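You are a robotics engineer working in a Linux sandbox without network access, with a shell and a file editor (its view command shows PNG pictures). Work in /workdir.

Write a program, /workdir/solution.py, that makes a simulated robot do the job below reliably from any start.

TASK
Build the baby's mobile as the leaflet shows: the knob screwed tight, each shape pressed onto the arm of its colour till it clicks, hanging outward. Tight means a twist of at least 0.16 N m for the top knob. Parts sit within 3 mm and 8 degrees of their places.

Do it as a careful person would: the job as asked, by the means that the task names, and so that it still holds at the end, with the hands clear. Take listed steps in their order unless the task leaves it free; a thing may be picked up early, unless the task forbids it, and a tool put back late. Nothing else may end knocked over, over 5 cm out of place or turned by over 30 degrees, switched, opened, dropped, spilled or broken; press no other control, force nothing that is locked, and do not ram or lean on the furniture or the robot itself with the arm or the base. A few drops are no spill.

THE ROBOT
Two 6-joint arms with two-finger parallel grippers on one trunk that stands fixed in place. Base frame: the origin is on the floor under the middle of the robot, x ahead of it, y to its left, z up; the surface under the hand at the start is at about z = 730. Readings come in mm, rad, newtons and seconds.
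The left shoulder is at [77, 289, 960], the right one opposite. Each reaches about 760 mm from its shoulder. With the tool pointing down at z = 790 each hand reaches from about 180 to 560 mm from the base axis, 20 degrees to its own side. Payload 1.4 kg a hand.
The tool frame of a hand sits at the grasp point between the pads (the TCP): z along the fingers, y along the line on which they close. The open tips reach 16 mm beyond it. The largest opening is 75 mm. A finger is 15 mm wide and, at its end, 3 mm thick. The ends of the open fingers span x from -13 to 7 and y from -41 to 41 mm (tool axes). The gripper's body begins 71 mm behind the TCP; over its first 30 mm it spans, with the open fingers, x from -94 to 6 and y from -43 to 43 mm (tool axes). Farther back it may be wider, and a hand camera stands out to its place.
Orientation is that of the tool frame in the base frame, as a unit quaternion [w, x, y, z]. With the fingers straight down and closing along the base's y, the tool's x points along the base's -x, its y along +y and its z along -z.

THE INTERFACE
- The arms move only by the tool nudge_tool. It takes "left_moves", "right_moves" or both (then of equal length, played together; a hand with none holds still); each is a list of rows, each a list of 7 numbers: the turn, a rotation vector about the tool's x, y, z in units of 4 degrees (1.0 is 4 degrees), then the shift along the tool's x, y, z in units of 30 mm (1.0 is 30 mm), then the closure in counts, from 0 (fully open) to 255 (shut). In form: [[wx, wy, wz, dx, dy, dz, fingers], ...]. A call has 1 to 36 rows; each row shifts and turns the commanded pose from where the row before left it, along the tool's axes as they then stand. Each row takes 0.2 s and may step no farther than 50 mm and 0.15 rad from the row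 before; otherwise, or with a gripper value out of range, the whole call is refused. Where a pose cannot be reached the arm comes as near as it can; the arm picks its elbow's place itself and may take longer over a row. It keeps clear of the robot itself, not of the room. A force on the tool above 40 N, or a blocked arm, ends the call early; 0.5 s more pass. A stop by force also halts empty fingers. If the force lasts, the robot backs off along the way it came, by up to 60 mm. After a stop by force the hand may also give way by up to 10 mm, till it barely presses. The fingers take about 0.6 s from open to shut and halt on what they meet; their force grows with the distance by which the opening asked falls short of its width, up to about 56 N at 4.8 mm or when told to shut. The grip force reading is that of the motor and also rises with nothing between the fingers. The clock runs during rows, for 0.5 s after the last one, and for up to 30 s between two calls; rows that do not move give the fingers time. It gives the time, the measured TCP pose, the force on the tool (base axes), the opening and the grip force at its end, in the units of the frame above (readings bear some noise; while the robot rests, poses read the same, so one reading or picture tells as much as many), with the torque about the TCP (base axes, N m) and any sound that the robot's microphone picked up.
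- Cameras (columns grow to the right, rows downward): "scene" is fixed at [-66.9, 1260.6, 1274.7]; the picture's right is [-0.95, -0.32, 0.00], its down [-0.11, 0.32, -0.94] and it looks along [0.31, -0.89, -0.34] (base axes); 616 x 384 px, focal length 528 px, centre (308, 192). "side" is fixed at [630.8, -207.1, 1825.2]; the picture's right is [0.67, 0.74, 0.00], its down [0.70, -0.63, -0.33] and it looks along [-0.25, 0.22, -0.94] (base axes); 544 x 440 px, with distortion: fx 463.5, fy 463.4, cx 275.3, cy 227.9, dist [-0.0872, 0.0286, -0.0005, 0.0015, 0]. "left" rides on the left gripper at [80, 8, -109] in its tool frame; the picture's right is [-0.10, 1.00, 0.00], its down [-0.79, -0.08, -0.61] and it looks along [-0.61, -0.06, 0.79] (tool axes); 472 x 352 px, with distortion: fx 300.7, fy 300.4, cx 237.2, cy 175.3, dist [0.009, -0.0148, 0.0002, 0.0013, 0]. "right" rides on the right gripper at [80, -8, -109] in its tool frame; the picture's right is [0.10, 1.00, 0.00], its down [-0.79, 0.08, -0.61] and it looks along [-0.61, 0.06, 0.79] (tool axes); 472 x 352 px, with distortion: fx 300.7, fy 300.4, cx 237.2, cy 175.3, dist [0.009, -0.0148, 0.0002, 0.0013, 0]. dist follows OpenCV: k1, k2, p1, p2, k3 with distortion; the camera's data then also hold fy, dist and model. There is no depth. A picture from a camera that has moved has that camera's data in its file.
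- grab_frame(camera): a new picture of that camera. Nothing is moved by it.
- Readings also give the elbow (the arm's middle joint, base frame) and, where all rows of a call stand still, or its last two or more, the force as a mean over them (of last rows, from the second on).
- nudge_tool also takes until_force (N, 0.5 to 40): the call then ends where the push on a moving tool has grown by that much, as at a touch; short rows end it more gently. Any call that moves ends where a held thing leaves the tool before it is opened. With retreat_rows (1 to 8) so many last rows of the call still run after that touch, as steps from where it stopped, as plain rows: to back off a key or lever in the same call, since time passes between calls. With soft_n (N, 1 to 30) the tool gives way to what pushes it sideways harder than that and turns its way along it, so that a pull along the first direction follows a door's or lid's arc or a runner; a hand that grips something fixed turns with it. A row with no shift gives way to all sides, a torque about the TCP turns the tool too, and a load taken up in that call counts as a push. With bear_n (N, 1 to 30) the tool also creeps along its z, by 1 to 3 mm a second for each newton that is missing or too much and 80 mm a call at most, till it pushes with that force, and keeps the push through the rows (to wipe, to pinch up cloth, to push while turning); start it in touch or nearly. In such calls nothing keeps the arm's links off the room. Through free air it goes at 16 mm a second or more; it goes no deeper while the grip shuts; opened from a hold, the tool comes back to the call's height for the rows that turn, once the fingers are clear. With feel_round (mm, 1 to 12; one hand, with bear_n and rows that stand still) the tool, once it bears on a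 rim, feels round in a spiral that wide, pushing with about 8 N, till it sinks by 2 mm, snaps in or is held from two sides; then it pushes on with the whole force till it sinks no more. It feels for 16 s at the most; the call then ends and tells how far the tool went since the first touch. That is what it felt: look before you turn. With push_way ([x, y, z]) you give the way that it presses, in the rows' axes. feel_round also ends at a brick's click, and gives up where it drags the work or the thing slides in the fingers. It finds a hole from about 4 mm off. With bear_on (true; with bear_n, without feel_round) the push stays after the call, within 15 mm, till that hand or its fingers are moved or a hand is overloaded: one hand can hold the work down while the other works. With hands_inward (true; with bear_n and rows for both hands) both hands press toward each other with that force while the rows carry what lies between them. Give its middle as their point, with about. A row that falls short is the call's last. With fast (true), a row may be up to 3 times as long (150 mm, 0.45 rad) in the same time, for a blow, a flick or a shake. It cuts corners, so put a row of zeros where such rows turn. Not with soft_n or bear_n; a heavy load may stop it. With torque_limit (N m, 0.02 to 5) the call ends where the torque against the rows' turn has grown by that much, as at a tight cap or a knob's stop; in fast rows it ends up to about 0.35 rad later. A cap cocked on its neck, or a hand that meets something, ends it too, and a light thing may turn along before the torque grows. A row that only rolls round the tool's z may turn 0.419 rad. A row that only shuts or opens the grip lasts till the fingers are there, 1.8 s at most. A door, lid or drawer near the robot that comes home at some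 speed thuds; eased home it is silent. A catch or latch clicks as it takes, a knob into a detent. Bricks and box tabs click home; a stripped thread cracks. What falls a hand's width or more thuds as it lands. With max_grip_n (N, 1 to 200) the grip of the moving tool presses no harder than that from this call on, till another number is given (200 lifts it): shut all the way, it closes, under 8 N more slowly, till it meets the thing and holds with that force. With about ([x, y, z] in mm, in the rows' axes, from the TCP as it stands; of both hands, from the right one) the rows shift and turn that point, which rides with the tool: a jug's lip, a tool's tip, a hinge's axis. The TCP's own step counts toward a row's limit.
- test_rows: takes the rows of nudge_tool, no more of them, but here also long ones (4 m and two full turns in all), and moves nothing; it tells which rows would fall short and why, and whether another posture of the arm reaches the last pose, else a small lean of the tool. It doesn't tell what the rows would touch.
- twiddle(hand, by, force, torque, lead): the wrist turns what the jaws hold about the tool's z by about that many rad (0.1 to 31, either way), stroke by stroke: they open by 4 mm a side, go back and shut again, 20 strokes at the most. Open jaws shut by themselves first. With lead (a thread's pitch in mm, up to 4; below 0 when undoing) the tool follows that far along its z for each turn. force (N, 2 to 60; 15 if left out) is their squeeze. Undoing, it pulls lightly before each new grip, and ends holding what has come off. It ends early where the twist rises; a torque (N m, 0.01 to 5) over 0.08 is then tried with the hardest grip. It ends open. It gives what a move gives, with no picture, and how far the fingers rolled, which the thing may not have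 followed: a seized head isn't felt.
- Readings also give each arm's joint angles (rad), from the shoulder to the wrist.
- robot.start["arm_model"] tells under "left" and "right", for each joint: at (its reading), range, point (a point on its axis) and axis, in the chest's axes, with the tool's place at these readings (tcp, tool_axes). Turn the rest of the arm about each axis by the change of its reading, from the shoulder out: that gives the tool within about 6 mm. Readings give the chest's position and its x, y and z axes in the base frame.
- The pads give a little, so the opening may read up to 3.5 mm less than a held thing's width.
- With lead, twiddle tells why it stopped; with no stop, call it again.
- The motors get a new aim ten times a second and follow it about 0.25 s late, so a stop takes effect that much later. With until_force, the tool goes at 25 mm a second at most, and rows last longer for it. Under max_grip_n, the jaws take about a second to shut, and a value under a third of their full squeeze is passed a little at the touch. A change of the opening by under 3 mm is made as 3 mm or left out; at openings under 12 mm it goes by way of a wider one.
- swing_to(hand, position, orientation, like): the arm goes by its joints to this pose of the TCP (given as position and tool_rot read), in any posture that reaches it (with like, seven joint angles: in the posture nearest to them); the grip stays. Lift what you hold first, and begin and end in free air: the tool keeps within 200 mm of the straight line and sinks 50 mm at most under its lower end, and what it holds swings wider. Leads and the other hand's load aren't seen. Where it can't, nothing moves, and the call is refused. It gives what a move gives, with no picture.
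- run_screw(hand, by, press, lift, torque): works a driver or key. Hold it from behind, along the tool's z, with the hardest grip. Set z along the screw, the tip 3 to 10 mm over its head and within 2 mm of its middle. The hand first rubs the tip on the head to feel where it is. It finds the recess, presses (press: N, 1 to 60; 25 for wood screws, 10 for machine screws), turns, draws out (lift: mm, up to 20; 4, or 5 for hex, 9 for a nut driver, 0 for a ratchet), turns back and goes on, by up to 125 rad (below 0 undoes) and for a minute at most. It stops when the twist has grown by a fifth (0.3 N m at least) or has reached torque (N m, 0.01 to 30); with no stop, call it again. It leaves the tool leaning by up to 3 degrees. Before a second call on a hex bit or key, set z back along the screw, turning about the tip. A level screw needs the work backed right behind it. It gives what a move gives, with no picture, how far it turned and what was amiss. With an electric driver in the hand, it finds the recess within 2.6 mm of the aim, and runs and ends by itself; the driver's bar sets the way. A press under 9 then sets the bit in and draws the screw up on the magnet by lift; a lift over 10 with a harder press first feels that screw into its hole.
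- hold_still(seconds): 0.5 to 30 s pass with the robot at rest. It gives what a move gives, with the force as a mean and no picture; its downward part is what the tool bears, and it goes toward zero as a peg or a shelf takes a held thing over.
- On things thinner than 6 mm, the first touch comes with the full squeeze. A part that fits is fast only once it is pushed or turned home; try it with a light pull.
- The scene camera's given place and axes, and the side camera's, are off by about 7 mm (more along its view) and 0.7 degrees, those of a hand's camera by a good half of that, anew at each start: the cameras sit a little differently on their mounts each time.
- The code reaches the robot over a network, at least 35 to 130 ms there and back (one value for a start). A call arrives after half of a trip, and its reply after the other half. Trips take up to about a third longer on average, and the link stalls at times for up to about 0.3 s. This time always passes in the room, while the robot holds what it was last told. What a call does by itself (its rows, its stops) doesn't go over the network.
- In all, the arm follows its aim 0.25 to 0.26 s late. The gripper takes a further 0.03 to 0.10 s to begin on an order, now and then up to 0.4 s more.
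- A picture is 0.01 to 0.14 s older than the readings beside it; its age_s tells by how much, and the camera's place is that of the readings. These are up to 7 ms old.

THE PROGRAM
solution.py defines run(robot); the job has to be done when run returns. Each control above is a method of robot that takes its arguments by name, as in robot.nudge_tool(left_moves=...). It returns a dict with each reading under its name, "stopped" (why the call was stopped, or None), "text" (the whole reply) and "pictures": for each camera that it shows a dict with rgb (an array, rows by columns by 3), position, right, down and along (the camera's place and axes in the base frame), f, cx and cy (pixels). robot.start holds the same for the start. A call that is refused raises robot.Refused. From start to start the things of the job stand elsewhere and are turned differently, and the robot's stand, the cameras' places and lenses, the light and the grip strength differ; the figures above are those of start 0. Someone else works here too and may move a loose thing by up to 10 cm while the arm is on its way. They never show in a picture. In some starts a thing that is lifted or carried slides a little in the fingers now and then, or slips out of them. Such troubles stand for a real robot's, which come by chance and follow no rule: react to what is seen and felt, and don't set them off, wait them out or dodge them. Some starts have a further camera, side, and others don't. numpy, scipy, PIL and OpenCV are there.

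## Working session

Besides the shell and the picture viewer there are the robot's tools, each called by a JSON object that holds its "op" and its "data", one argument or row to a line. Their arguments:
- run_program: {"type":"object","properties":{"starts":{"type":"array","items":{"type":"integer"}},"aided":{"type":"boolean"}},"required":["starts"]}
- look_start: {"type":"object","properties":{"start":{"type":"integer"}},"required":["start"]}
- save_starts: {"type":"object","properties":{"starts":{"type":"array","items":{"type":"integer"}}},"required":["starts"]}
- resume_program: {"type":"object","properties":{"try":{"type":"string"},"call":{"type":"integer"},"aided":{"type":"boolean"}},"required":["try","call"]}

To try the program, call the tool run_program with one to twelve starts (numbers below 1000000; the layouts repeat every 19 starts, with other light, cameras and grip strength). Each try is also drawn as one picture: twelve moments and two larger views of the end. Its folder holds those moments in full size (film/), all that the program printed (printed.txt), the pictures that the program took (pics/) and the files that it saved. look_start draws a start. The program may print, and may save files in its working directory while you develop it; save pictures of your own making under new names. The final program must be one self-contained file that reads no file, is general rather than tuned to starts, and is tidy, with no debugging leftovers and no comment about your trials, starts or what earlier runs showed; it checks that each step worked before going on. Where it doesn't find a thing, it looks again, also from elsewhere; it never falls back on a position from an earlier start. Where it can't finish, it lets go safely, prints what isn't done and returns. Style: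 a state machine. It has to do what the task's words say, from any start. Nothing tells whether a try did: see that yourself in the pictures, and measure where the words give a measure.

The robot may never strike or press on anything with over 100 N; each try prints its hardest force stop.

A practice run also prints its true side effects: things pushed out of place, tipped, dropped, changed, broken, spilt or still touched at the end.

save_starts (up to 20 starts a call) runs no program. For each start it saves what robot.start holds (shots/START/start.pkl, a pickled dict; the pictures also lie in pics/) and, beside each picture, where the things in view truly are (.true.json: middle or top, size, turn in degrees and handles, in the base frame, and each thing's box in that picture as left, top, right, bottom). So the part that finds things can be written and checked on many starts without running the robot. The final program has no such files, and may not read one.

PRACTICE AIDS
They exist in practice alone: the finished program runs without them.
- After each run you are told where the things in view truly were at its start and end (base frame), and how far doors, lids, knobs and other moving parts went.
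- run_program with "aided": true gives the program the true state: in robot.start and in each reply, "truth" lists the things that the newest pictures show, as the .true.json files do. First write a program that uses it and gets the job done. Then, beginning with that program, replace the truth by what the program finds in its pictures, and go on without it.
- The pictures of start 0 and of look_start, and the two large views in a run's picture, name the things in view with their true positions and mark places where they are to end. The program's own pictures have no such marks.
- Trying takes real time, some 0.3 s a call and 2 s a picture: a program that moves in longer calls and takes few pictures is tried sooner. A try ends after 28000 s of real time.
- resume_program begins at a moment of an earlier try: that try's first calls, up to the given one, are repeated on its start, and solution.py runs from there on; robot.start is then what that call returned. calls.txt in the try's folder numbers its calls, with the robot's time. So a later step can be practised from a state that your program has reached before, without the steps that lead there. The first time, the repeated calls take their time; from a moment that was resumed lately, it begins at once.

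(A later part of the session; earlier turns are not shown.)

```bash
cd /workdir; ./lg 039 | grep 'stroke\|turned\|knob grip\|== TURN' | cut -c1-130 | awk 'NR<16 || NR>52'; echo; ./lg 033_start1 | grep 'stroke\|turned' | cut -c1-120 | tail -12
```

```text
[581 993s] == TURN knob real 141 cpu 21
[591 1019s] knob grip 28.6 35.1
[592 1023s] stroke 15 [0.96 0.14 1.24] [0.03, -0.06, 0.45]
[596 1025s] turned 75 of 105 knob [ 0.01 0. 197.97] foot [309.36 46.05 739.26] [-0.11 0.02] ('knob', [304, 50, 961], -13.0, 0) ('f
[600 1034s] knob grip 28.6 34.7
[601 1036s] stroke 5 [ 0.5 -0.85 3.5 ] [0.07, -0.01, 0.36]
[605 1039s] turned 0 of 30 knob [ 0.01 -0.01 198.15] foot [309.72 46.17 739.27] [-0.11 -0.06] ('knob', [304, 50, 961], -14.0, 0) (
[609 1047s] knob grip 28.6 35.3
[610 1049s] stroke 5 [ 1.3 -2.18 4.38] [0.09, 0.05, 0.4]
[614 1052s] turned 0 of 30 knob [ 0. -0.01 198.16] foot [309.78 46. 739.27] [-0.08 -0.03] ('knob', [304, 50, 961], -15.0, 0) ('foo
[618 1060s] knob grip 28.6 35.2
[619 1062s] stroke 5 [ 1.99 -2.76 2.93] [0.12, 0.02, 0.39]
[623 1065s] turned 0 of 30 knob [ 0. -0.01 198.14] foot [309.88 45.69 739.28] [-0.1 -0.02] ('knob', [304, 50, 961], -16.0, 0) ('fo
[627 1073s] knob grip 28.6 35.6
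[628 1075s] stroke 5 [-2.45 2.67 0.41] [0.1, -0.01, 0.38]
[744 1243s] knob grip 27.8 35.3
[745 1245s] stroke 5 [-2.44 2.64 0.42] [0.11, 0.04, 0.27]
[749 1248s] turned 0 of 30 knob [ 0. -0. 198.12] foot [308.65 46.9 739.32] [ 0.02 -0.14] ('knob', [304, 50, 961], -25.0, 0) ('foot
[753 1257s] knob grip 27.8 35.6
[754 1259s] stroke 5 [ 2.1 -2.25 2.49] [0.05, -0.01, 0.47]
[758 1261s] turned 25 of 30 knob [ 0.01 0. 198.39] foot [309.9 46.58 739.3 ] [-0.11 -0.12] ('knob', [305, 50, 961], -51.0, 0) ('fo
[833 1367s] == TURN knob real 718 cpu 60
[843 1395s] knob grip 28.2 35.0
[844 1401s] stroke 25 [ 2.36 -1.75 4.51] [-0.06, -0.12, 0.49]
[848 1404s] turned 144 of 180 knob [ -0. -0. 198.22] foot [314.17 46.2 739.78] [0.03 0.22] ('knob', [311, 49, 961], 166.0, 0) ('fo
[852 1414s] knob grip 28.2 35.2
[853 1417s] stroke 10 [-3.32 3.23 0.21] [0.08, -0.01, 0.28]
[857 1420s] turned 1 of 68 knob [ -0. 0. 198.22] foot [314.16 46.03 739.72] [0.04 0.19] ('knob', [311, 49, 961], 165.0, 0) ('foot'
[861 1429s] knob grip 28.1 35.7
[862 1432s] stroke 9 [-2.74 3.17 0.34] [0.11, -0.01, 0.21]
[866 1435s] turned 0 of 60 knob [ -0. -0. 198.19] foot [314.21 46.25 739.66] [0.04 0.19] ('knob', [311, 49, 961], 165.0, 0) ('foot
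[870 1444s] knob grip 28.0 40.0
[871 1446s] stroke 9 [-0.5 0.74 0.72] [0.12, 0.03, 0.4]
[875 1449s] turned 52 of 60 knob [ 0. -0. 198.02] foot [315.7 44.97 739.61] [0.13 0.18] ('knob', [313, 48, 961], 112.0, 0) ('foot'
[1046 1736s] == TURN knob real 1248 cpu 121
[1056 1776s] knob grip 28.6 35.3

[463 781s] stroke 23 [-2.21 2.72 2.3 ] [-0.08, -0.03, 0.08]
[467 784s] turned 0.3902936614199035 knob [ -0.02 -0.01 198.76] foot [303.71 45.92 739.14] ('knob', [300, 50, 962], -93.
[471 798s] stroke 23 [ 1.66 -2.27 5.53] [-0.02, -0.14, 0.32]
[475 800s] turned 1.635558335112016 knob [ -0.01 -0.03 198.4 ] foot [304.07 45.71 739.14] ('knob', [300, 50, 961], 134.0
[480 815s] stroke 23 [-2.23 4.5 0.17] [-0.05, -0.09, 0.38]
[484 817s] turned 7.2083459389485895 knob [ 0. -0.02 198.42] foot [304.07 43.8 739.14] ('knob', [300, 48, 961], 126.0, 0
[503 869s] stroke 26 [-0.66 0.68 3. ] [-0.05, -0.19, 0.33]
[507 872s] turned 6.143944664518159 knob [ 0. -0.01 198.38] foot [305.51 45.97 739.19] ('knob', [301, 51, 961], 115.0, 0
[514 890s] stroke 25 [1.18 0.06 2.34] [0.01, -0.14, 0.11]
[518 893s] turned -0.18321013126006847 knob [ -0. -0.01 198.29] foot [305.7 45.76 739.17] ('knob', [301, 51, 961], 114.0
[525 910s] stroke 25 [-0.4 -0.73 2.62] [0.05, -0.04, 0.34]
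[529 913s] turned 49.961746713408985 knob [ 0. -0.02 198.39] foot [307.44 44.18 739.17] ('knob', [302, 48, 961], 61.0, 0
```

```bash
cd /workdir; python3 - <<'EOF'
import re
def sub(f,a,b):
    s=open(f).read();assert s.count(a)==1,(f,a,s.count(a));open(f,'w').write(s.replace(a,b))
def between(f,a,b,new):
    s=open(f).read();i=s.index(a);j=s.index(b,i) if b else len(s);open(f,'w').write(s[:i]+new+s[j:])
P,J,M='src/f_plan.py','src/i_job.py','src/g_move.py'
between(P,'def stroke_from(',None,'''def stroke_from(world, side, axis, tool, degrees=200):
    """The tool's poses as it turns clockwise about a frame's z, by these degrees or as far as the arm can follow."""
    angles = np.copysign(STROKE_STEP, degrees) * np.arange(round(abs(degrees) / STROKE_STEP) + 1)
    tools = axis @ np.array([spin(UP, -angle) for angle in angles]) @ inverse(axis) @ tool
    joints = world.rough_joints(side, np.stack([tools, tools @ shift(z=-BACK_OFF / 2)]))
    smooth = np.abs(np.diff(joints[0], axis=0, prepend=joints[0, :1])).max(1) < 0.35
    return tools[np.cumprod((leeway(joints).min(0) > 0.09) & smooth) > 0]


def plan_stroke(world, centre, azimuths, degrees=200):
    """The hand that gets farthest in a stroke about a frame's z, and its pose with the pads on the frame's origin."""
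    options = []
    for side in SIDES:
        for lean in (0, 10, 20, 30):
            for azimuth in azimuths:
                tool = centre @ spin(UP, azimuth) @ spin(LEFT, 180 - lean) @ frame(-PAD)
                stroke = stroke_from(world, side, centre, tool, degrees)
                room = leeway(world.rough_joints(side, stroke)).min(initial=0.5)
                options.append((len(stroke) - abs(lean - 15) / 20 + 4 * room, side, tool))
    return max(options, key=lambda option: option[0])[1:]
''')
sub(P,"STROKE_STEP = 7.5  # degrees\n","STROKE_STEP = 7.5  # degrees\nPAD = np.array([-1.0, 0, 8])  # the middle of the pads in the tool frame\n")
sub(P,'''            return step * k, *min(''','''            return wrapped(step * k), *min(''')
sub(M,'''    def sweep(self, poses, force=np.zeros(3), fast=False):
        """Goes through some true poses without a stop, pushing with a force."""''','''    def sweep(self, poses, force=np.zeros(3), **options):
        """Goes through some true poses without a stop, pushing with a force."""''')
sub(M,'''        self.play(commands, 135 if fast else 45, rest=2, fast=fast)
''','''        self.play(commands, 135 if "fast" in options else 45, rest=2, **options)

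    def strain(self, poses, force, torque):
        """Sweeps till the twist against the hand has grown by this torque. Tells whether it has."""
        try:
            self.sweep(poses, force, torque_limit=torque)
        except Setback:
            if not any(word in str(self.cell.reply["stopped"]) for word in ("torque", "twist")):
                raise
        return self.astray
''')
sub(J,"KNOB_GRIP = 44  # N: the fingers slip on the knob before its thread comes to harm\n","TIGHT = 0.24  # N m: the twist that the knob is given, with a margin over the 0.16 asked for\n")
sub(J,"    TURN = auto()\n","    TIGHTEN = auto()\n    TURN = auto()\n")
sub(J,'''        if not self.tight or not (shapes or self.upright):
            self.turn_left = 20
            return State.TURN
''','''        if not self.tight:
            return State.TIGHTEN
        if not (shapes or self.upright):
            self.turn_left = 0
            return State.TURN
''')
sub(J,'''        for _ in range(3):
            log('near grasp', hand.miss(tool, point))
            if norm(hand.miss(tool, point)) > 1.2:
                hand.shove(hand.miss(tool, point), point)
        log('at grasp', hand.miss(tool, point), hand.force)
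        if norm(hand.miss(tool, point)) > 4.5:
''','''        for attempt in range(8):
            log('near grasp', hand.miss(tool, point))
            if norm(hand.miss(tool, point)) < 1.2 + 0.25 * attempt:
                break
            hand.shove(hand.miss(tool, point) * (0.5 if attempt else 0.9), point)
        log('at grasp', hand.miss(tool, point), hand.force)
        if norm(hand.miss(tool, point)) > 5:
''')
sub(J,"for newtons in (4, 7, 10, 13, 16, 19, 22, 25):","for newtons in (5, 9, 13, 17, 21, 25, 29, 33, 36):")
between(J,"    def turn(self):","    # -- Ending",'''    # -- Turning the knob and the mobile

    def take_top(self, centre, tool, width):
        """Brings the open fingers round the knob or the hubs, and grips. Gives the tool's pose with the mast upright."""
        world, hand = self.world, self.hand
        tool = frame(centre - carried(tool, PAD)) @ tool
        hand.line(tool, 8)
        hand.settle(tool, PAD, 1.3, 3)
        hand.grip()
        log('top grip', hand.opening, self.cell.reply[hand.side + '_finger_force'])
        if abs(hand.opening - width) > 4.5:
            raise Setback("the top of the mobile isn't between the fingers")
        return frame((world.pose("foot")[:3, 3] - centre) * (1, 1, 0)) @ tool

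    def tighten(self):
        """Turns the knob, stroke by stroke, till it is down and has twice withstood the twist that makes it tight.

        The foot may slip on the felt instead, which takes a greater twist than the one asked for.
        """
        world, proofs = self.world, 0
        side, start = plan_stroke(world, world.pose("knob") @ shift(z=12), range(0, 360, 10))
        hand = self.hand = self.hands[side]
        hand.open(52)
        hand.travel(hand.reach(start @ shift(z=-BACK_OFF / 2)))
        hand.look()
        postures = [hand.reach(tool) for tool in stroke_from(world, side, world.pose("knob"), start)[::6]]
        self.watch(world.middle("knob") - 20 * UP, 0.6, (320, 430), through=PARTS, others=postures)
        hand.other.look()
        for _ in range(30):
            stroke = stroke_from(world, side, world.pose("foot"), self.take_top(carried(world.pose("knob"), 12 * UP), start, 28))
            if len(stroke) < 6:
                raise Setback("the hand can't turn the knob from here")
            strained = hand.strain(stroke, -2 * UP, TIGHT)
            done = min(range(len(stroke)), key=lambda k: norm(between(stroke[k], hand.pose)[3:]))
            log('stroke', done, len(stroke), strained, hand.force, self.cell.reply[side + '_wrist_torque'])
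            hand.open(52)
            if strained:
                hand.resync()
            dragged = self.follow_stroke(STROKE_STEP * done) > 12
            proofs += (strained or dragged) and world.value["knob"][2, 3] < STACK_TOP + 1.5
            if proofs == 2:
                self.tight = True
                hand.line(hand.pose @ shift(z=-BACK_OFF / 2))
                return State.CHOOSE
            hand.sweep([*stroke[done::-3], stroke[0]], fast=True)
        raise Setback("the knob doesn't get tight")

    def follow_stroke(self, degrees):
        """Sees how far the knob has come down in a stroke. Gives the degrees by which the mobile has turned along."""
        world = self.world
        world.value["knob"] = shift(z=max(STACK_TOP, world.value["knob"][2, 3] - THREAD_PITCH * degrees / 360))
        world.loosen("knob", spread(0, 0.4, 0.2, 0))
        world.loosen("mast", WOBBLE)
        before, sights = yaw_of(world.pose("mast")), [hand.sight() for hand in (self.hand.other, self.hand)]
        if not any(sight.find_yaw() for sight in sights):
            raise Setback("the mobile's arms don't show")
        for sight in sights:
            sight.study()
        log('turned %.0f of %.0f' % ((before - yaw_of(world.pose("mast")) + 30) % 360 - 30, degrees), 'knob', world.value['knob'][:3, 3], 'foot', world.pose('foot')[:3, 3], world.pose('mast')[:2, 2] * 57, full('knob'))
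        return (before - yaw_of(world.pose("mast")) + 30) % 360 - 30

    def turn(self):
        """Takes the mobile by the flats of its upper hubs, sets its mast upright, and turns it on the felt."""
        world, lowest = self.world, next(iter(ARMS))
        hubs = shift(z=2 * ARM_HEIGHT + 4)
        side, start = plan_stroke(world, world.pose(lowest) @ hubs, (90, 270), self.turn_left)
        hand = self.hand = self.hands[side]
        hand.open(52)
        hand.travel(hand.reach(start @ shift(z=-BACK_OFF)))
        hand.look()
        self.check_mobile()
        start = self.take_top((world.pose(lowest) @ hubs)[:3, 3], start, 33)
        stroke = stroke_from(world, side, world.pose("foot"), start, self.turn_left)
        if len(stroke) == 0:
            raise Setback("the hand can't turn the mobile from here")
        degrees = np.copysign(STROKE_STEP * (len(stroke) - 1), self.turn_left)
        world.loosen("foot", spread(3, 0, 0, 4))
        world.value["foot"] = world.value["foot"] @ spin(UP, -degrees)
        world.reset("mast", upright(world.value["mast"]), 4 * WOBBLE)
        hand.sweep(stroke)
        log('hub stroke', degrees, self.turn_left, hand.force, self.cell.reply[side + '_wrist_torque'], hand.miss(stroke[-1], PAD))
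        hand.settle(stroke[-1], PAD, 1.0, 2)
        hand.open(52)
        hand.line(hand.pose @ shift(z=-BACK_OFF))
        hand.look()
        log('after turn', world.pose('foot')[:3, 3], world.pose('mast')[:2, 2] * 57, full('foot'), full('mast'))
        self.turn_left -= degrees
        if abs(self.turn_left) > STROKE_STEP and degrees:
            return State.TURN
        world.sure.discard("foot")
        self.upright = True
        return State.CHOOSE

    def check_mobile(self):
        if "foot" not in self.world.sure:
            raise Setback("the mobile isn't where it was")

''')
sub('src/e_vis.py','''        world.reset("mast", turned(world.value["mast"], swing(world.value["mast"][:3, 2], UP)), 9 * WOBBLE)
        world.value["mast"][:3, 3] = 0, 0, BOSS_TOP - SOCKET_DEPTH
''','''        world.reset("mast", upright(world.value["mast"]), 9 * WOBBLE)
''')
sub('src/e_vis.py','''def lies_oddly(''','''def upright(mast):
    """The mast's pose on the foot once it stands straight in its socket."""
    return shift(z=BOSS_TOP - SOCKET_DEPTH) @ spin(UP, yaw_of(mast))


def lies_oddly(''')
sub(P,'''def yaw_of(pose):
    return np.arctan2(pose[1, 0], pose[0, 0]) / DEGREE


def wrapped(degrees, period=360):
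    return (degrees + period / 2) % period - period / 2


''','')
sub('src/a_head.py','''def spread(''','''def yaw_of(pose):
    return np.arctan2(pose[1, 0], pose[0, 0]) / DEGREE


def wrapped(degrees):
    return (degrees + 180) % 360 - 180


def spread(''')
EOF
grep -n 'wrapped' src/*; cat > dev/x5.py <<'EOF'
def prelude(j):
    j.cell.clicked=False;j.setbacks.clear();j.sought=None;j.world.sure.add('foot');j.tight=False
    j.state=State.CHOOSE
STOP_AFTER=2
def EXP_AT(j): return j.tight
def experiment(j):
    for t in (100,-170,20,0):
        j.turn_left=t;j.state=State.TURN
        while j.state!=State.CHOOSE: log('==',j.state.name);j.step()
        j.part=j.sought='foot';j.locate();log('located',j.world.pose('foot')[:3,3],yaw_of(j.world.pose('foot')),j.world.pose('mast')[:2,2]*57,full('foot'),full('mast'))
EOF
grep -n '== ' runs/033_start1/log.txt | sed -n '/knob/p' | head -12 | cut -c1-60
```

```text
src/a_head.py:94:def wrapped(degrees):
src/f_plan.py:505:            return wrapped(step * k), *min(options[k].items(), key=lambda item: item[1].cost)
68:[92 162s] == LOCATE knob real 167 cpu 27
70:[95 168s] == CHOOSE knob real 171 cpu 27
205:[284 462s] == PICK knob real 541 cpu 62 left cost 1.0 w 
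212:[295 481s] == CARRY knob real 558 cpu 64
214:[298 494s] == START_THREAD knob real 578 cpu 65
243:[348 552s] == RELEASE knob real 694 cpu 74
247:[353 556s] == CHOOSE knob real 704 cpu 76
248:[353 556s] == TURN knob real 704 cpu 76
325:[488 832s] == RECOVER knob real 1269 cpu 94
327:[493 838s] == CHOOSE knob real 1282 cpu 94
328:[493 838s] == TURN knob real 1282 cpu 94
348:[531 916s] == CHOOSE knob real 1396 cpu 101
```

```bash
cd /workdir; ./mk.py -r 033_start1 531 dev/x5.py
```

```text
resume runs/033_start1 531
```

{"op": "resume_program", "data": {
  "try": "runs/033_start1",
  "call": 531,
  "aided": true
}}

```text
start 1: the program ran to its end; ended at 1014 s after 47 calls; force stops 0; side effects: none; picture: runs/040_start1/film.png
truly, at the start (base frame, mm): weighted foot middle [438.0, 8.0, 760.0], turned -85.0 degrees; mobile mast middle [317.0, 2.0, 749.0], turned 95.0 degrees; hub disc middle [568.0, 239.0, 743.0], turned -95.0 degrees; yellow and blue arm middle [470.0, 290.0, 748.0], turned -91.0 degrees; pink and teal arm middle [340.0, 292.0, 748.0], turned -91.0 degrees; orange and purple arm middle [405.0, 291.0, 748.0], turned 89.0 degrees; top knob middle [573.0, 16.0, 751.0], turned 159.0 degrees; yellow hanging star middle [577.0, -229.0, 741.0], turned -11.0 degrees; blue hanging cloud middle [373.0, -383.0, 799.0], turned -1.0 degrees; pink hanging heart middle [286.0, -241.0, 744.0], turned -174.0 degrees; teal hanging fish middle [503.0, -385.0, 800.0], turned -1.0 degrees; orange hanging sun middle [338.0, -460.0, 740.0], turned 141.0 degrees; purple hanging moon middle [445.0, -276.0, 755.0], turned -27.0 degrees; green project board middle [417.0, 1.0, 782.0], turned -91.0 degrees
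truly, at the end (base frame, mm): weighted foot middle [315.0, 47.0, 760.0], turned -174.0 degrees; mobile mast middle [315.0, 47.0, 856.0], turned 1.0 degrees; hub disc middle [315.0, 48.0, 915.0], turned 119.0 degrees; yellow and blue arm middle [315.0, 48.0, 928.0], turned 59.0 degrees; pink and teal arm middle [315.0, 48.0, 938.0], turned 118.0 degrees; orange and purple arm middle [315.0, 48.0, 948.0], turned 178.0 degrees; top knob middle [315.0, 47.0, 961.0], turned 34.0 degrees; yellow hanging star middle [577.0, -229.0, 741.0], turned -11.0 degrees; blue hanging cloud middle [373.0, -383.0, 799.0], turned -1.0 degrees; pink hanging heart middle [286.0, -241.0, 744.0], turned -174.0 degrees; teal hanging fish middle [503.0, -385.0, 800.0], turned -1.0 degrees; orange hanging sun middle [338.0, -460.0, 740.0], turned 141.0 degrees; purple hanging moon middle [445.0, -276.0, 755.0], turned -27.0 degrees; green project board middle [417.0, 1.0, 782.0], turned -91.0 degrees
[578 1013s] Traceback (most recent call last):
  File "solution.py", line 2650, in run
    if 'experiment' in globals(): experiment(job)
                                  ~~~~~~~~~~^^^^^
  File "solution.py", line 2677, in experiment
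    j.part=j.sought='foot';j.locate();log('located',j.world.pose('foot')[:3,3],yaw_of(j.world.pose('foot')),j.world.pose('mast')[:2,2]*57,full('foot'),full('mast'))
                           ~~~~~~~~^^
  File "solution.py", line 2143, in locate
    return self.locate_mobile()
           ~~~~~~~~~~~~~~~~~~^^
  File "solution.py", line 2172, in locate_mobile
    raise Setback("the mobile doesn't show as it was built")
<run_path>.Setback: the mobile doesn't show as it was built

calls 578 clock 1013 real 183 cpu 9
```

```bash
cd /workdir; ./lg 040 . 200 | grep -v 'vantage' | head -70
```

```text
[531 0s] == CHOOSE cloud real 0 cpu 1
[531 0s] == TIGHTEN knob real 0 cpu 1
[538 935s] settle [-0.54 1.46 -0.76]
[539 938s] settle [ 0.04 -0.28 0.82]
[540 940s] top grip 28.3 59.6
[541 946s] stroke 23 24 False [-2.8 4.45 -0.18] [-0.03, -0.1, 0.37]
[544 947s] turned 148 of 172 knob [ 0. -0.01 198. ] foot [312.08 45.57 739.19] [-0.13 0.08] ('knob', [307, 50, 961], -88.0, 0)
[547 955s] settle [ 0.42 0.8 -0.27]
[548 957s] top grip 28.3 59.1
[549 962s] stroke 23 24 False [ 1.06 -0.75 3.31] [0.17, 0.08, 0.53]
[552 964s] turned 139 of 172 knob [ -0. -0.01 198.32] foot [316.43 46.51 739.2 ] [0.1 0.08] ('knob', [312, 51, 961], 129.0, 0)
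[553 966s] == TURN
[558 981s] settle [-0.05 0.4 0.47]
[559 983s] top grip 31.4 58.9
[560 987s] hub stroke 97.5 100 [ 2.82 -2.83 2.36] [0.05, -0.03, 0.43] [-1.69 2.26 0.13]
[561 989s] settle [-2.08 1.8 0.02]
[562 992s] settle [-0.95 1.39 0.06]
[565 994s] after turn [319.05 45.06 739.19] [ 0.13 -0.01] ('foot', [315, 47, 760], -174.0, 0) ('mast', [315, 47, 856], 1.0, 0)
[578 1013s] Traceback (most recent call last):
 File "solution.py", line 2650, in run
 if 'experiment' in globals(): experiment(job)
 ~~~~~~~~~~^^^^^
 File "solution.py", line 2677, in experiment
 j.part=j.sought='foot';j.locate();log('located',j.world.pose('foot')[:3,3],yaw_of(j.world.pose('foot')),j.world.pose('mast')[:2,2]*57,full('foot'),full('mast'))
 ~~~~~~~~^^
 File "solution.py", line 2143, in locate
 return self.locate_mobile()
 ~~~~~~~~~~~~~~~~~~^^
 File "solution.py", line 2172, in locate_mobile
 raise Setback("the mobile doesn't show as it was built")
<run_path>.Setback: the mobile doesn't show as it was built
```

```bash
cd /workdir; grep 'look#' runs/040_start1/log.txt | tail -8 | cut -c1-260; python3 - <<'EOF'
import pickle
c=pickle.load(open('runs/040_start1/calls.pkl','rb'))
last=None
for n,name,kw,o in c:
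    T={t['name']:t for t in o.get('truth') or []}
    if 'top knob' in T and 'mobile mast' in T:
        r=(T['top knob']['yaw']-T['orange and purple arm']['yaw'])%360 if 'orange and purple arm' in T else None
        if r!=last: print(n,r,T['top knob'] if last is None else '')
        last=r
print([ (n,name) for n,name,kw,o in c if n>564])
EOF
```

```text
[556 976s] look#556 left 0.3s board:1.00/1 knob:0.94/1 orange:0.94/2 pink:0.96/4 yellow:0.95/2 disc:1.00/0 mast:0.94/0 foot:0.63/1 leaflet:0.97/2
[565 994s] look#565 left 0.5s board:0.97/5 moon:0.88/0 heart:0.95/0 star:0.84/0 leaflet:1.00/0 cloud:0.99/0 sun:0.97/1 foot:0.82/1 mast:0.91/2 disc:1.00/0 yellow:0.86/4 pink:0.96/13 orange:0.93/13 knob:0.92/0
[568 1002s] look#568 left 0.5s board:0.99/3 knob:0.96/1 orange:0.95/6 pink:0.94/1 yellow:0.94/3 disc:0.89/0 foot:0.99/1 heart:0.96/0 moon:0.89/0 cloud:0.92/0 sun:0.95/0
[570 1004s] look#570 left 0.5s board:0.96/2 knob:0.95/0 orange:0.97/2 pink:0.98/0 yellow:0.92/1 disc:1.00/0 foot:1.00/1 heart:0.96/0 moon:0.95/0 cloud:0.87/0 fish:0.94/0 sun:0.92/0
[572 1006s] look#572 left 0.6s board:0.96/1 knob:0.97/1 orange:0.93/2 pink:0.96/1 yellow:0.95/1 disc:0.90/0 foot:0.99/2 heart:0.98/0 moon:0.92/0 star:0.93/0 cloud:0.87/0 fish:0.90/0 sun:0.94/0
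[574 1008s] look#574 left 0.6s board:0.98/0 knob:1.00/1 orange:0.96/1 pink:0.95/1 yellow:0.95/0 disc:1.00/0 foot:0.98/1 heart:1.00/0 moon:0.90/0 star:0.95/0 cloud:0.93/0 fish:0.93/0 sun:0.71/0
[576 1011s] look#576 left 0.5s board:0.97/1 knob:0.98/0 orange:0.95/2 pink:0.96/1 yellow:0.91/0 disc:0.80/0 foot:0.98/1 heart:0.96/0 moon:0.90/0 cloud:0.94/0 fish:0.94/0 sun:0.90/0
[578 1013s] look#578 left 0.5s board:0.97/3 knob:1.00/0 orange:0.96/1 pink:0.96/1 yellow:0.95/0 disc:1.00/0 foot:0.97/0 heart:0.94/0 moon:0.91/0 star:0.93/0 cloud:0.95/0 fish:0.95/0 sun:0.93/0
532 220.0 {'name': 'top knob', 'centre': [302.0, 48.0, 961.0], 'size': [30.0, 30.0, 25.0], 'yaw': 61.0, 'tilt': 0, 'foot_top_z': [949.0, 974.0]}
541 218.0 
542 219.0 
549 215.0 
563 216.0 
[(565, 'grab_frame'), (566, 'nudge_tool'), (567, 'nudge_tool'), (568, 'grab_frame'), (569, 'nudge_tool'), (570, 'grab_frame'), (571, 'nudge_tool'), (572, 'grab_frame'), (573, 'nudge_tool'), (574, 'grab_frame'), (575, 'nudge_tool'), (576, 'grab_frame'), (577, 'nudge_tool'), (578, 'grab_frame')]
```

```bash
cd /workdir; python3 - <<'EOF'
exec(open('/dev/stdin').read()) if 0 else None
open('dev/ed.py','w').write('''
def sub(f,a,b):
    s=open(f).read();assert s.count(a)==1,(f,a,s.count(a));open(f,'w').write(s.replace(a,b))
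def between(f,a,b,new):
    s=open(f).read();i=s.index(a);j=s.index(b,i) if b else len(s);open(f,'w').write(s[:i]+new+s[j:])
A,K,ME,E,V,P,M,L,J=['src/'+n+'.py' for n in 'a_head b_kin c_mesh d_est e_vis f_plan g_move h_look i_job'.split()]
''')
exec(open('dev/ed.py').read())
sub(V,'''        if self.world.built_in("mast") and "mast" in self.matches and fitting > 4 * missing + 300:''','''        if any(name in self.matches for name in self.world.mobile()[1:]) and fitting > 4 * missing + 300:''')
EOF
cat > dev/x6.py <<'EOF'
def prelude(j):
    j.cell.clicked=False;j.setbacks.clear();j.sought=None;j.world.sure.add('foot')
    j.state=State.CHOOSE
def rel(): return (DEV.truth['top knob']['yaw']-DEV.truth['orange and purple arm']['yaw'])%360
def experiment(j):
    world=j.world
    side, start = plan_stroke(world, world.pose("knob") @ shift(z=12), range(0, 360, 10))
    hand = j.hand = j.hands[side]
    hand.open(52)
    hand.travel(hand.reach(start @ shift(z=-BACK_OFF / 2)))
    hand.look()
    for F,T in ((0,.05),(0,.1),(0,.16),(0,.2),(10,.16),(10,.2),(10,.24),(15,.3),(15,.4)):
        stroke = stroke_from(world, side, world.pose("foot"), j.take_top(carried(world.pose("knob"), 12 * UP), start, 28),75)
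        hand.push(stroke[0],-F*UP,PAD)
        log('before',hand.force,j.cell.reply[side + '_wrist_torque'])
        try: s=hand.strain(stroke,-F*UP,T)
        except Setback as e: s=True
        done = min(range(len(stroke)), key=lambda k: norm(between(stroke[k], hand.pose)[3:]))
        log('stroke',F,T, done, len(stroke), s, hand.force, j.cell.reply[side + '_wrist_torque'])
        if s: hand.resync()
        else: hand.push(stroke[-1],0*UP,PAD)
        hand.open(52)
        sight=hand.sight();sight.find_yaw();sight.study();log('rel',rel(),full('foot'))
        hand.sweep([*stroke[done::-3], stroke[0]], fast=True)
    hand.line(hand.pose @ shift(z=-BACK_OFF))
    for t in (-170,20,0):
        j.world.sure.add('foot')
        j.turn_left=t;j.state=State.TURN
        while j.state!=State.CHOOSE: log('==',j.state.name);j.step()
        j.part=j.sought='foot';j.locate();log('located',j.world.pose('foot')[:3,3],yaw_of(j.world.pose('foot')),j.world.pose('mast')[:2,2]*57,full('foot'),full('mast'))
EOF
./mk.py -r 033_start1 531 dev/x6.py
```

```text
resume runs/033_start1 531
```

{"op": "resume_program", "data": {
  "try": "runs/033_start1",
  "call": 531,
  "aided": true
}}

```text
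start 1: the program ran to its end; ended at 1192 s after 143 calls; force stops 0; side effects: none; picture: runs/041_start1/film.png
truly, at the start (base frame, mm): weighted foot middle [438.0, 8.0, 760.0], turned -85.0 degrees; mobile mast middle [317.0, 2.0, 749.0], turned 95.0 degrees; hub disc middle [568.0, 239.0, 743.0], turned -95.0 degrees; yellow and blue arm middle [470.0, 290.0, 748.0], turned -91.0 degrees; pink and teal arm middle [340.0, 292.0, 748.0], turned -91.0 degrees; orange and purple arm middle [405.0, 291.0, 748.0], turned 89.0 degrees; top knob middle [573.0, 16.0, 751.0], turned 159.0 degrees; yellow hanging star middle [577.0, -229.0, 741.0], turned -11.0 degrees; blue hanging cloud middle [373.0, -383.0, 799.0], turned -1.0 degrees; pink hanging heart middle [286.0, -241.0, 744.0], turned -174.0 degrees; teal hanging fish middle [503.0, -385.0, 800.0], turned -1.0 degrees; orange hanging sun middle [338.0, -460.0, 740.0], turned 141.0 degrees; purple hanging moon middle [445.0, -276.0, 755.0], turned -27.0 degrees; green project board middle [417.0, 1.0, 782.0], turned -91.0 degrees
truly, at the end (base frame, mm): weighted foot middle [298.0, 59.0, 760.0], turned 120.0 degrees; mobile mast middle [298.0, 59.0, 856.0], turned -63.0 degrees; hub disc middle [298.0, 59.0, 915.0], turned 57.0 degrees; yellow and blue arm middle [298.0, 59.0, 928.0], turned -2.0 degrees; pink and teal arm middle [298.0, 59.0, 938.0], turned 57.0 degrees; orange and purple arm middle [298.0, 59.0, 948.0], turned 117.0 degrees; top knob middle [298.0, 59.0, 961.0], turned -38.0 degrees; yellow hanging star middle [577.0, -229.0, 741.0], turned -11.0 degrees; blue hanging cloud middle [373.0, -383.0, 799.0], turned -1.0 degrees; pink hanging heart middle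 [286.0, -241.0, 744.0], turned -174.0 degrees; teal hanging fish middle [503.0, -385.0, 800.0], turned -1.0 degrees; orange hanging sun middle [338.0, -460.0, 740.0], turned 141.0 degrees; purple hanging moon middle [445.0, -276.0, 755.0], turned -27.0 degrees; green project board middle [417.0, 1.0, 782.0], turned -91.0 degrees
calls 674 clock 1192 real 576 cpu 15
```

```bash
cd /workdir; ./lg 041 . 200 | grep -v 'vantage\|settle\|top grip' | head -70
```

```text
[538 934s] before [-3.26 2.88 0.02] [0.01, 0.03, -0.02]
[539 935s] nudge_tool stopped in row 4 (left hand): the torque grew by the amount asked; the commanded pose is now the measured one
[539 935s] stroke 0 0.05 0 11 True [-0.1 0.3 -0.9] [0.02, -0.06, -0.02]
[542 938s] rel 220.0 ('foot', [302, 48, 760], -153.0, 0)
[547 946s] before [-0.62 0.45 0.05] [-0.03, 0.01, 0.0]
[548 949s] nudge_tool stopped in row 6 (left hand): the torque grew by the amount asked; the commanded pose is now the measured one
[548 949s] stroke 0 0.1 4 11 True [-0.2 1.3 0. ] [-0.08, 0.0, -0.05]
[551 951s] rel 219.0 ('foot', [303, 49, 760], -164.0, 0)
[556 960s] before [ 2.75 -2.51 2.54] [0.0, -0.02, -0.03]
[557 965s] stroke 0 0.16 10 11 False [-3.2 3.86 0.01] [0.02, 0.04, 0.32]
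[560 968s] rel 214.0 ('foot', [304, 48, 760], 132.0, 0)
[565 977s] before [ 3.13 -3.61 2.93] [0.04, -0.01, -0.01]
[566 982s] stroke 0 0.2 10 11 False [ 0.8 0.04 -0.43] [0.08, -0.04, 0.4]
[569 985s] rel 212.0 ('foot', [306, 48, 760], 62.0, 0)
[575 997s] before [ 2.14 -2.48 11.39] [0.07, 0.01, 0.02]
[576 1000s] stroke 10 0.16 10 11 False [0.14 0.06 5.56] [0.09, 0.0, 0.58]
[579 1003s] rel 210.0 ('foot', [302, 52, 760], 22.0, 0)
[584 1012s] before [-0.5 -0.11 8.43] [0.06, -0.03, 0.03]
[585 1014s] nudge_tool stopped in row 5 (left hand): the torque grew by the amount asked; the commanded pose is now the measured one
[585 1014s] stroke 10 0.2 1 11 True [-0.8 1.8 1.4] [0.01, 0.0, -0.07]
[588 1016s] rel 211.0 ('foot', [302, 52, 760], 22.0, 0)
[593 1025s] before [-1.49 1.78 8.28] [-0.02, 0.0, 0.03]
[594 1030s] stroke 10 0.24 10 11 False [-3.71 3.61 2.7 ] [0.04, -0.11, 0.49]
[597 1033s] rel 209.0 ('foot', [300, 54, 760], -9.0, 0)
[602 1043s] before [-1.68 1.78 12.3 ] [0.0, -0.07, 0.03]
[603 1046s] stroke 15 0.3 10 11 False [-0.32 -0.37 6.93] [0.18, 0.02, 0.4]
[606 1049s] rel 208.0 ('foot', [298, 55, 760], -16.0, 0)
[611 1059s] before [-1.61 1.71 13.1 ] [-0.01, -0.09, 0.03]
[612 1062s] stroke 15 0.4 10 11 False [-1.62 0.52 5.72] [0.24, -0.03, 0.39]
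[615 1065s] rel 204.0 ('foot', [299, 58, 760], -23.0, 0)
[617 1069s] == TURN
[623 1085s] hub stroke -127.5 -170 [ 4.14 -2.8 0.2 ] [-0.05, 0.06, -0.36] [0.73 0.25 0.03]
[628 1093s] after turn [303.49 56.1 739.19] [-0.09 -0.2 ] ('foot', [298, 60, 760], 90.0, 0) ('mast', [298, 60, 857], -85.0, 0)
[628 1093s] == TURN
[637 1117s] hub stroke -45.0 -42.5 [-4.61 -4.07 -0.17] [-0.09, -0.05, -0.37] [-0.32 -0.54 0.71]
[641 1123s] after turn [303.14 57.44 739.19] [-0.08 -0.21] ('foot', [297, 62, 760], 131.0, 0) ('mast', [297, 62, 857], -44.0, 0)
[645 1135s] located [302.82 57.75 739.19] -157.78703383767746 [-0.06 -0.19] ('foot', [297, 62, 760], 131.0, 0) ('mast', [297, 62, 857], -44.0, 0)
[645 1135s] == TURN
[652 1153s] hub stroke 22.5 20 [-3.55 1.44 -0.26] [0.05, 0.02, 0.34] [-0.69 1.87 0.5 ]
[657 1160s] after turn [302.75 54.9 739.19] [0.03 0.03] ('foot', [298, 59, 760], 120.0, 0) ('mast', [298, 59, 857], -64.0, 0)
[660 1166s] located [302.83 55.24 739.19] -178.16937148952658 [-0.01 -0.01] ('foot', [298, 59, 760], 120.0, 0) ('mast', [298, 59, 857], -64.0, 0)
[660 1166s] == TURN
[667 1180s] hub stroke 0.0 0 [ 2.53 -2.58 0.11] [-0.02, -0.01, 0.06] [-0.77 0.39 0.15]
[671 1185s] after turn [302.61 54.84 739.18] [0.1 0.07] ('foot', [298, 59, 760], 120.0, 0) ('mast', [298, 59, 856], -63.0, 0)
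[674 1192s] located [302.85 55.2 739.2 ] -176.00373466069414 [0.07 0.01] ('foot', [298, 59, 760], 120.0, 0) ('mast', [298, 59, 856], -63.0, 0)
[674 1192s] foot [0 1 0]; mast [0 1 0]; disc [0 1 0]; knob [0 1 1]; yellow/blue arm [0 1 1]; pink/teal arm [0 1 1]; orange/purple arm [0 1 1]; cloud [-2 0 0]; fish [-2 -1 0]; moon [-1 0 0]; star 
```

```bash
cd /workdir; python3 - <<'EOF'
exec(open('dev/ed.py').read())
between(M,'''    def strain(''','''    def miss(''','')
sub(M,'''    def sweep(self, poses, force=np.zeros(3), **options):''','''    def sweep(self, poses, force=np.zeros(3), fast=False):''')
sub(M,'''135 if "fast" in options else 45, rest=2, **options)''','''135 if fast else 45, rest=2, fast=fast)''')
sub(M,'''    def command_for(''','''    @property
    def torque(self):
        return np.array(self.cell.reply[self.side + "_wrist_torque"], float)

    def command_for(''')
sub(J,"TIGHT = 0.24  # N m: the twist that the knob is given, with a margin over the 0.16 asked for\n","TIGHT = 0.33  # N m: the reading that proves the knob tight; about 0.1 of it is the wrist's own friction\n")
sub(J,'''        The foot may slip on the felt instead, which takes a greater twist than the one asked for.
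''','''        The foot slips on the felt only at a greater twist than that, the more so as the hand bears down on it.
''')
between(J,'''            stroke = stroke_from(world, side, world.pose("foot"), self.take_top(''','''            if proofs == 2:''','''            tool = self.take_top(carried(world.pose("knob"), 12 * UP), start, 28)
            stroke = stroke_from(world, side, world.pose("foot"), tool, 75 if proofs else 200)
            if len(stroke) < 6:
                raise Setback("the hand can't turn the knob from here")
            hand.sweep(stroke, (-7 if proofs else -2) * UP)
            strained = hand.torque[2] > TIGHT
            log('stroke', len(stroke), hand.force, hand.torque)
            if proofs:
                hand.push(stroke[-1], 0 * UP, PAD)
            hand.open(52)
            dragged = self.follow_stroke(STROKE_STEP * (len(stroke) - 1)) > 12
            proofs += (strained or dragged) and world.value["knob"][2, 3] < STACK_TOP + 1.5
''')
sub(J,"hand.sweep([*stroke[done::-3], stroke[0]], fast=True)","hand.sweep([*stroke[::-3], stroke[0]], fast=True)")
sub(J,'''def tighten(self):
        """Turns''','''def tighten(self):
        """Turns''')
EOF
sed -i 's/^STOP_AFTER=4/STOP_AFTER=5/' dev/wrap.py; ./mk.py; sed -n '/def tighten/,/def follow_stroke/p' src/i_job.py | tail -24
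```

```text
        postures = [hand.reach(tool) for tool in stroke_from(world, side, world.pose("knob"), start)[::6]]
        self.watch(world.middle("knob") - 20 * UP, 0.6, (320, 430), through=PARTS, others=postures)
        hand.other.look()
        for _ in range(30):
            tool = self.take_top(carried(world.pose("knob"), 12 * UP), start, 28)
            stroke = stroke_from(world, side, world.pose("foot"), tool, 75 if proofs else 200)
            if len(stroke) < 6:
                raise Setback("the hand can't turn the knob from here")
            hand.sweep(stroke, (-7 if proofs else -2) * UP)
            strained = hand.torque[2] > TIGHT
            log('stroke', len(stroke), hand.force, hand.torque)
            if proofs:
                hand.push(stroke[-1], 0 * UP, PAD)
            hand.open(52)
            dragged = self.follow_stroke(STROKE_STEP * (len(stroke) - 1)) > 12
            proofs += (strained or dragged) and world.value["knob"][2, 3] < STACK_TOP + 1.5
            if proofs == 2:
                self.tight = True
                hand.line(hand.pose @ shift(z=-BACK_OFF / 2))
                return State.CHOOSE
            hand.sweep([*stroke[::-3], stroke[0]], fast=True)
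        raise Setback("the knob doesn't get tight")

    def follow_stroke(self, degrees):
```

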